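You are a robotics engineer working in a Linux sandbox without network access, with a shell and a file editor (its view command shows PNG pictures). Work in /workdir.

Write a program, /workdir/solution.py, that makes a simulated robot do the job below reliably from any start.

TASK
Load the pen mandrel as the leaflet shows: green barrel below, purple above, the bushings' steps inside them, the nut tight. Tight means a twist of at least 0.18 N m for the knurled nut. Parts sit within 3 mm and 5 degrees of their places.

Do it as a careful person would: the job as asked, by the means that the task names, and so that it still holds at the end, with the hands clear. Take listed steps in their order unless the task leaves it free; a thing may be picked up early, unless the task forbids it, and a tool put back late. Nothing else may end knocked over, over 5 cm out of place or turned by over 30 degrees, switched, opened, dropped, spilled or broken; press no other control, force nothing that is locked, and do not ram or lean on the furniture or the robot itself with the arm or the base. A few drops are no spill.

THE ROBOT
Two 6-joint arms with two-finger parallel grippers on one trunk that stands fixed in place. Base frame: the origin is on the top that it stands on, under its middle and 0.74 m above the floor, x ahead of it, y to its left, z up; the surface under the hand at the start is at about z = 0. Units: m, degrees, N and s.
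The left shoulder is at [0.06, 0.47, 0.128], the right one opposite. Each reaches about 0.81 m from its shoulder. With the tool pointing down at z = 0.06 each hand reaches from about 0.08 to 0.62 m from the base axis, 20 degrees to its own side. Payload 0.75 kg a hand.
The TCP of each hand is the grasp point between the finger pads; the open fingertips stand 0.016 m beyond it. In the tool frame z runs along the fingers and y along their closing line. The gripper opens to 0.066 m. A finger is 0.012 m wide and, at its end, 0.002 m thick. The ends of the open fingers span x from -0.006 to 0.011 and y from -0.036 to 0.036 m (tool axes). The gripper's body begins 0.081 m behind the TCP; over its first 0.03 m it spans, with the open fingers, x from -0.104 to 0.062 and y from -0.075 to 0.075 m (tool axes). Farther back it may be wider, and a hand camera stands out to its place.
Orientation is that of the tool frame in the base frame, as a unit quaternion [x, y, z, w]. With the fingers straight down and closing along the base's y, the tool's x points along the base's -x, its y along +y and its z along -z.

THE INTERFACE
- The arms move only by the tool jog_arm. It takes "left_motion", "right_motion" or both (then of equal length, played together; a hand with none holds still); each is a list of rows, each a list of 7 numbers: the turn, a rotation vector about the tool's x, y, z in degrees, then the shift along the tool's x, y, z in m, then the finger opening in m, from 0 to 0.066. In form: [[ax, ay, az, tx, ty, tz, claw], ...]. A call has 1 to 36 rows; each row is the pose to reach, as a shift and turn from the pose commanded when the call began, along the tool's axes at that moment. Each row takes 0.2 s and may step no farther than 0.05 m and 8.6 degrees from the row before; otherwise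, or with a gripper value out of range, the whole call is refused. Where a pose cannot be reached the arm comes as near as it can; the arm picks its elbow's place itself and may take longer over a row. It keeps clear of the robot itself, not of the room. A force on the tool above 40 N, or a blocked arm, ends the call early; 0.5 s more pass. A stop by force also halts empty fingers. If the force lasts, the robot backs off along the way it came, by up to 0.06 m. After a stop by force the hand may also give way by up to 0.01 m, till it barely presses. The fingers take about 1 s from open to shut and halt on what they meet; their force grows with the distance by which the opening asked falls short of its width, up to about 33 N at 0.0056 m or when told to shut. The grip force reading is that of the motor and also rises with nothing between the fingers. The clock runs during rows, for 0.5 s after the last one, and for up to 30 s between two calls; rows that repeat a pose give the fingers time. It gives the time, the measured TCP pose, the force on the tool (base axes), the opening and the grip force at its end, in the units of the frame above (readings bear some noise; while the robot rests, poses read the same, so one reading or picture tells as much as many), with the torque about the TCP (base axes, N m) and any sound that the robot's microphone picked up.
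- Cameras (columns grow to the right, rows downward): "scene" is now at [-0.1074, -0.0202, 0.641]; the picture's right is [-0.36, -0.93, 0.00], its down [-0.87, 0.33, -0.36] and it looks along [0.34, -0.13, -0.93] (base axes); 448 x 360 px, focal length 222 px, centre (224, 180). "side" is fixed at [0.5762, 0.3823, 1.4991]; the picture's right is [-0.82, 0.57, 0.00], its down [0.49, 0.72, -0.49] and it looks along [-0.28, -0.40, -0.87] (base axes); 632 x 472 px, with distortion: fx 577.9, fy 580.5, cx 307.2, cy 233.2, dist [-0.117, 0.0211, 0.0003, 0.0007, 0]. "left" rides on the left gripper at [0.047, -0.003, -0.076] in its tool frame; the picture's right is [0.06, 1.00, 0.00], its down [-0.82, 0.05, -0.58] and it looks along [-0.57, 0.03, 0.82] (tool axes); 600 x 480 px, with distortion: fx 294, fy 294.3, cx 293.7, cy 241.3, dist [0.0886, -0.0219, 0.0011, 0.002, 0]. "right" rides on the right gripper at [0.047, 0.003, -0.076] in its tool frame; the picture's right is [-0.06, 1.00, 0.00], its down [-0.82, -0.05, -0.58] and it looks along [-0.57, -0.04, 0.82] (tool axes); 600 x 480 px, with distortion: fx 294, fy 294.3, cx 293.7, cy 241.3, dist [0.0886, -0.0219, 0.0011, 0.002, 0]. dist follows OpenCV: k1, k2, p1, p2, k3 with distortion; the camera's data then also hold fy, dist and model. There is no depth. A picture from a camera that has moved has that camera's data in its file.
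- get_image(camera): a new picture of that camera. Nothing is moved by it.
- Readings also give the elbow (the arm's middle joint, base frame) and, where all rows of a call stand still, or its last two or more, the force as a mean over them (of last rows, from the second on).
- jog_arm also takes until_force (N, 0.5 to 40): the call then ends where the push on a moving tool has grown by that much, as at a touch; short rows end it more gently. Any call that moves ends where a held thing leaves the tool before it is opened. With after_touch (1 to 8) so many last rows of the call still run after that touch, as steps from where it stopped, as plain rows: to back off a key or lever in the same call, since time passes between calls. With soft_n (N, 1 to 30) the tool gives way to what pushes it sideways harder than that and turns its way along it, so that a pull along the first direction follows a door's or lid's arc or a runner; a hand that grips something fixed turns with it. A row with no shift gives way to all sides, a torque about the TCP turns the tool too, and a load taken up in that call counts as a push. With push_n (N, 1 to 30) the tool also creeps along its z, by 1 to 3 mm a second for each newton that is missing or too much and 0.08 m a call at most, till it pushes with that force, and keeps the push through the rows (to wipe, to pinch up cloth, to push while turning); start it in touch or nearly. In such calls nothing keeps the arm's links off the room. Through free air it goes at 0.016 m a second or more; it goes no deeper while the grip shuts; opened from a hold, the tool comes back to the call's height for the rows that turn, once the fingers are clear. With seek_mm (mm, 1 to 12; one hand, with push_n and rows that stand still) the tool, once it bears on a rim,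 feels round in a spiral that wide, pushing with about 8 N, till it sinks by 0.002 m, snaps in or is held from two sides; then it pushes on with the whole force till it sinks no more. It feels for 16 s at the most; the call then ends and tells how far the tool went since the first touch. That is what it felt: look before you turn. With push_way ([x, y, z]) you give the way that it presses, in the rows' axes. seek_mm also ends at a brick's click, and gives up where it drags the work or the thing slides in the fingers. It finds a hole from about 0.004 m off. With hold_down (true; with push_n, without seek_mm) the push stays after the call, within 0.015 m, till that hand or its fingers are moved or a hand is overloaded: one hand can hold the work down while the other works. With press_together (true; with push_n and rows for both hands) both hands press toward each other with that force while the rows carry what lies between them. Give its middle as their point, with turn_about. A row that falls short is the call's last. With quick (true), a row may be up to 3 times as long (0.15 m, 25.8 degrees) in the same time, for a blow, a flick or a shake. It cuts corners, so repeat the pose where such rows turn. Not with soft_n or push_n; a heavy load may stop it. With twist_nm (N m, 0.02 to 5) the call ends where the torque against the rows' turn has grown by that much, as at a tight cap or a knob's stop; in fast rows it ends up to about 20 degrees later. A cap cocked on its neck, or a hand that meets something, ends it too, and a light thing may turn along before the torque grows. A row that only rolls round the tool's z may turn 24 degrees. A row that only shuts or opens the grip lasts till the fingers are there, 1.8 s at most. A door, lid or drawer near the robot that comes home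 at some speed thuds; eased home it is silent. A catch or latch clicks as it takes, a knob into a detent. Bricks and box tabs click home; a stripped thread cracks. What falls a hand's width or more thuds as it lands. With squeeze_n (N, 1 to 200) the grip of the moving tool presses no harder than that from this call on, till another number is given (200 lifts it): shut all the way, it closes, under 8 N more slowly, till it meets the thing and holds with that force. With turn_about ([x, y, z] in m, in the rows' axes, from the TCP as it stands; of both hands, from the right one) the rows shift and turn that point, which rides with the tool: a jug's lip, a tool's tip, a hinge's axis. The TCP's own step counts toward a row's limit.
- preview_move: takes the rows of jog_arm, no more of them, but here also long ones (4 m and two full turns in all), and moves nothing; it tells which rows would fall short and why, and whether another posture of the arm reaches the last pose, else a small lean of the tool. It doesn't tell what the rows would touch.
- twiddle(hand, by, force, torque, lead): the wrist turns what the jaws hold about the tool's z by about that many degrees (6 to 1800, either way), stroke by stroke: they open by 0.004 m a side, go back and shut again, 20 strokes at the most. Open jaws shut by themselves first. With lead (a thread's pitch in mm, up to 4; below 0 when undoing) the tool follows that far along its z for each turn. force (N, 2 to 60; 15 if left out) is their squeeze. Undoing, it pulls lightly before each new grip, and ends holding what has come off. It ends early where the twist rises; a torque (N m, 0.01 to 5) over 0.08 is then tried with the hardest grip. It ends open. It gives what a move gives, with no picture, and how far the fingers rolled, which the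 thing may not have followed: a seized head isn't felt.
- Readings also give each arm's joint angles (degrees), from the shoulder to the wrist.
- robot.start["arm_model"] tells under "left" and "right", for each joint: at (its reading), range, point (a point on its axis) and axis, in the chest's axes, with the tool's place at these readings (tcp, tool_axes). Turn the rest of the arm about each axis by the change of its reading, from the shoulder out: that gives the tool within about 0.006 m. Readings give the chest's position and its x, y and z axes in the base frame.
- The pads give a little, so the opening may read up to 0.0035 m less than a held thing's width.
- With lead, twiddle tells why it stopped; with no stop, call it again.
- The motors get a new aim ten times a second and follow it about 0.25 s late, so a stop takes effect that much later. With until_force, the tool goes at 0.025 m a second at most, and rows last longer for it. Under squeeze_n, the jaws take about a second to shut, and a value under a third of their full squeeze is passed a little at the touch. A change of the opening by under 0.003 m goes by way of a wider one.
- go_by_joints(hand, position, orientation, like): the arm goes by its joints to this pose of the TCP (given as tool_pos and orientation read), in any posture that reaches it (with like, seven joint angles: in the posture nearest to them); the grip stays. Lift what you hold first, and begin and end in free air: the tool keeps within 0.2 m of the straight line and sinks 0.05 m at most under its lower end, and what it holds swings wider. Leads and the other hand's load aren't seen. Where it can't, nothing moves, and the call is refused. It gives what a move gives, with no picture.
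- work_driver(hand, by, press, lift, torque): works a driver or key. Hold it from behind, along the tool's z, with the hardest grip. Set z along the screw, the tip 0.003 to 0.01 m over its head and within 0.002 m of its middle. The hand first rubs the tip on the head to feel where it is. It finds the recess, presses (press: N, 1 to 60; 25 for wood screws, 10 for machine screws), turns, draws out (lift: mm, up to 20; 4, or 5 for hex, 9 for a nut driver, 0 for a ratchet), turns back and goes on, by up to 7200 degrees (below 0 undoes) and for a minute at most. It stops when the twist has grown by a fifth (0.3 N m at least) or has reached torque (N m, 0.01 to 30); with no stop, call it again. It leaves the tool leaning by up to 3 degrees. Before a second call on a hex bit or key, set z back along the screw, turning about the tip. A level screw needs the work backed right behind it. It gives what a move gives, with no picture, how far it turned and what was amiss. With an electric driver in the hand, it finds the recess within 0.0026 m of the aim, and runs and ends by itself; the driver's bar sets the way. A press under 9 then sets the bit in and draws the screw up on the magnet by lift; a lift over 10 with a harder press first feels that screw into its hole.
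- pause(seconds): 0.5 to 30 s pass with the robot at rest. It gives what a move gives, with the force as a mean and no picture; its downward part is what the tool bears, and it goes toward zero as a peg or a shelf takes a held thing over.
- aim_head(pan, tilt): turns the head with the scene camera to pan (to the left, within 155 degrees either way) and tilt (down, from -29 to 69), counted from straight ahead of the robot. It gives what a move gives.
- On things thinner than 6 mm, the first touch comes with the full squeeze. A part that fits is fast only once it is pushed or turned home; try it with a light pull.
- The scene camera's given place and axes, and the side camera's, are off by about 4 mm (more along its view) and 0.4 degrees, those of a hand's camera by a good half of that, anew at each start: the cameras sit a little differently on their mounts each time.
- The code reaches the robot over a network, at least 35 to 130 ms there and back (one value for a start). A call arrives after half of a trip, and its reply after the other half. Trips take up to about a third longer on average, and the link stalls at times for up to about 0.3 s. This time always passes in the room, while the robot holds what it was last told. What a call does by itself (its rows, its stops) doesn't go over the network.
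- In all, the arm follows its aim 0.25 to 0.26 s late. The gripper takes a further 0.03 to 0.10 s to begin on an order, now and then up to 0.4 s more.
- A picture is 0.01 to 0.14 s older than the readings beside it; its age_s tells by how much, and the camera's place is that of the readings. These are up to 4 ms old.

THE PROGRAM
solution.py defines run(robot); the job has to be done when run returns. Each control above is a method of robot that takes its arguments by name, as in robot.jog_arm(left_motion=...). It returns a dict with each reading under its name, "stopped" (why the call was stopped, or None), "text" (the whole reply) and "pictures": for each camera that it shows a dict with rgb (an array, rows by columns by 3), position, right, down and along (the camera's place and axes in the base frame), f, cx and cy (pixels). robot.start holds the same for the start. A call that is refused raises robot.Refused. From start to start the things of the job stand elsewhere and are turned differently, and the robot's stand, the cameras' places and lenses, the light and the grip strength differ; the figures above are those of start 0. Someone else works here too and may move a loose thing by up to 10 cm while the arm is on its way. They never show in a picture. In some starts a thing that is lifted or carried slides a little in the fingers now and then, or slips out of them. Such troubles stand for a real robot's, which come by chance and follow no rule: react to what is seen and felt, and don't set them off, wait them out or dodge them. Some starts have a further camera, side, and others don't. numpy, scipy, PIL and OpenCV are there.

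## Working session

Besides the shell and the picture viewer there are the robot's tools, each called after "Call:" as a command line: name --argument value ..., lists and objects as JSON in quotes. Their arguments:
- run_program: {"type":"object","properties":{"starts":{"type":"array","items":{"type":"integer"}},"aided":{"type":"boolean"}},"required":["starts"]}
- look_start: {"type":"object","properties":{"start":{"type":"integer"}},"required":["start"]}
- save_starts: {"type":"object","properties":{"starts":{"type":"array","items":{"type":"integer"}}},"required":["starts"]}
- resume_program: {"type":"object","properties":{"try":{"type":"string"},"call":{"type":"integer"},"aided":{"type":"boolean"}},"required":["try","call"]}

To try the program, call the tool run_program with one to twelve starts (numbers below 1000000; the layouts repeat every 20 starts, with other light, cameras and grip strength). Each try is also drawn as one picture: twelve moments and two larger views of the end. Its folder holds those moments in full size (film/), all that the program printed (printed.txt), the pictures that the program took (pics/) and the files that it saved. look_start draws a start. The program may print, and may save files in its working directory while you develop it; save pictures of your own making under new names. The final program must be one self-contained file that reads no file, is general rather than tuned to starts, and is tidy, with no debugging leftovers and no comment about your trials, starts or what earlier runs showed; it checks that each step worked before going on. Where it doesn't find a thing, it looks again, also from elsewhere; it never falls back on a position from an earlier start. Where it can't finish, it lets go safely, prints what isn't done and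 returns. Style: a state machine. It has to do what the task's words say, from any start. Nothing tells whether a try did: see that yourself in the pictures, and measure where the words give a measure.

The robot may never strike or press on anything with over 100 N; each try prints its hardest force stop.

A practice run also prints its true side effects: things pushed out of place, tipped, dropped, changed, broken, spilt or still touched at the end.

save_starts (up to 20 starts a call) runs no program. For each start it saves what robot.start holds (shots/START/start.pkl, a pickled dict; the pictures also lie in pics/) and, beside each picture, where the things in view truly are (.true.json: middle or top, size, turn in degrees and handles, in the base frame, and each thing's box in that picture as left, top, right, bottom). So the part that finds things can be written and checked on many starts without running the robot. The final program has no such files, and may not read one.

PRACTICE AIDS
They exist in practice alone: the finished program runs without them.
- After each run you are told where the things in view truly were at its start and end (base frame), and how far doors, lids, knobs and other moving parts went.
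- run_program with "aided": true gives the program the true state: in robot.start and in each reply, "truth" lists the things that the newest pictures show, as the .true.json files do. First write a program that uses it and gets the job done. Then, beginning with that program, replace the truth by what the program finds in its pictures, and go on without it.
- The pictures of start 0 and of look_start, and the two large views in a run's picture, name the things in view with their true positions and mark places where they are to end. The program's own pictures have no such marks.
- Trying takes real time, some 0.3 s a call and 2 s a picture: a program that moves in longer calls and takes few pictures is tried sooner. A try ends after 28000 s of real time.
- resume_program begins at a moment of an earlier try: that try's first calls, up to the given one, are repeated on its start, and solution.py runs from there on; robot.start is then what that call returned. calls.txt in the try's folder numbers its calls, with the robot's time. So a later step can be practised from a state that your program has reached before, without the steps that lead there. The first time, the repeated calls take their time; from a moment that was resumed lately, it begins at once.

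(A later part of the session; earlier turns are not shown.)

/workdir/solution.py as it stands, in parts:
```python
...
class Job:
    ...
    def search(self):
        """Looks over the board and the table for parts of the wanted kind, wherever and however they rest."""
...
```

```bash
cd /workdir/runs; python - <<'E'
import glob,cv2,numpy as np,re
ims=[]
for d in sorted(glob.glob('040_*')):
    f=sorted(glob.glob(d+'/pics/*right.png'),key=lambda f:int(re.search(r'/(\d+)_right',f)[1]))[-1]
    im=cv2.imread(f)[::-1,::-1]; im=im[0:480,240:380].copy(); cv2.putText(im,d[-3:],(2,470),0,.6,(255,255,255),2); ims.append(im)
cv2.imwrite('/tmp/m.jpg',np.hstack(ims),[1,90])
E
grep . 039_*/printed.txt 040_*/printed.txt; md5sum ../solution.py 039_*/solution.py 040_*/solution.py | cut -c1-32 | sort | uniq -c; grep -nE "truth|open\(|pickle|TEST" ../solution.py
```

```text
039_start161/printed.txt:the double bushing does not go on the rod
039_start165/printed.txt:what was taken for the knurled nut is not there
039_start165/printed.txt:no knurled nut is to be had
     23 617f480fc183f3710c2e33759392b8eb
```

View /tmp/m.jpg

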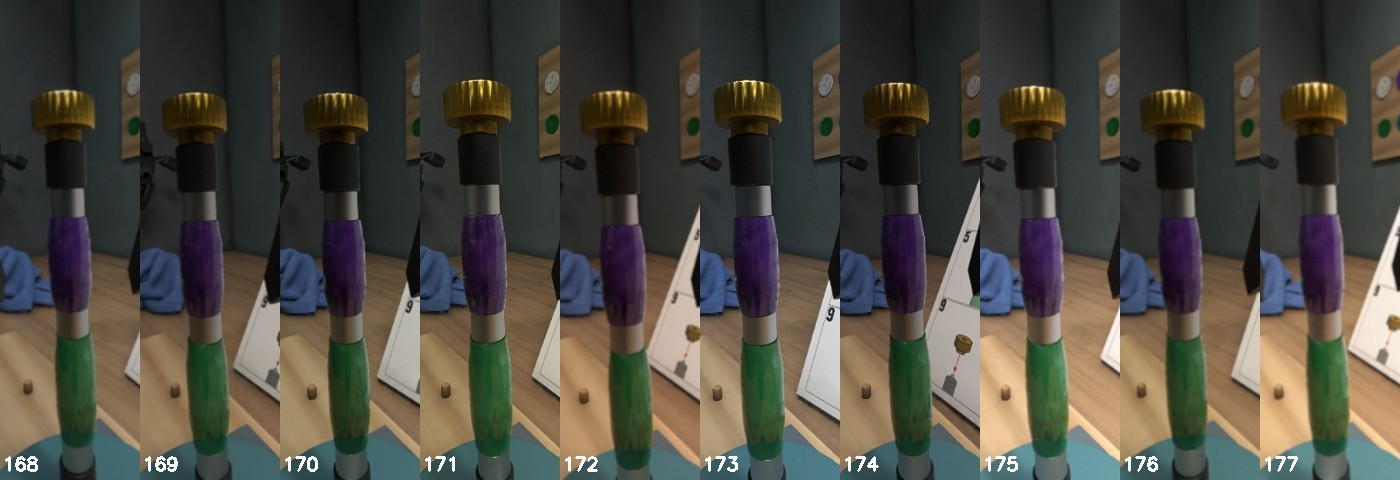

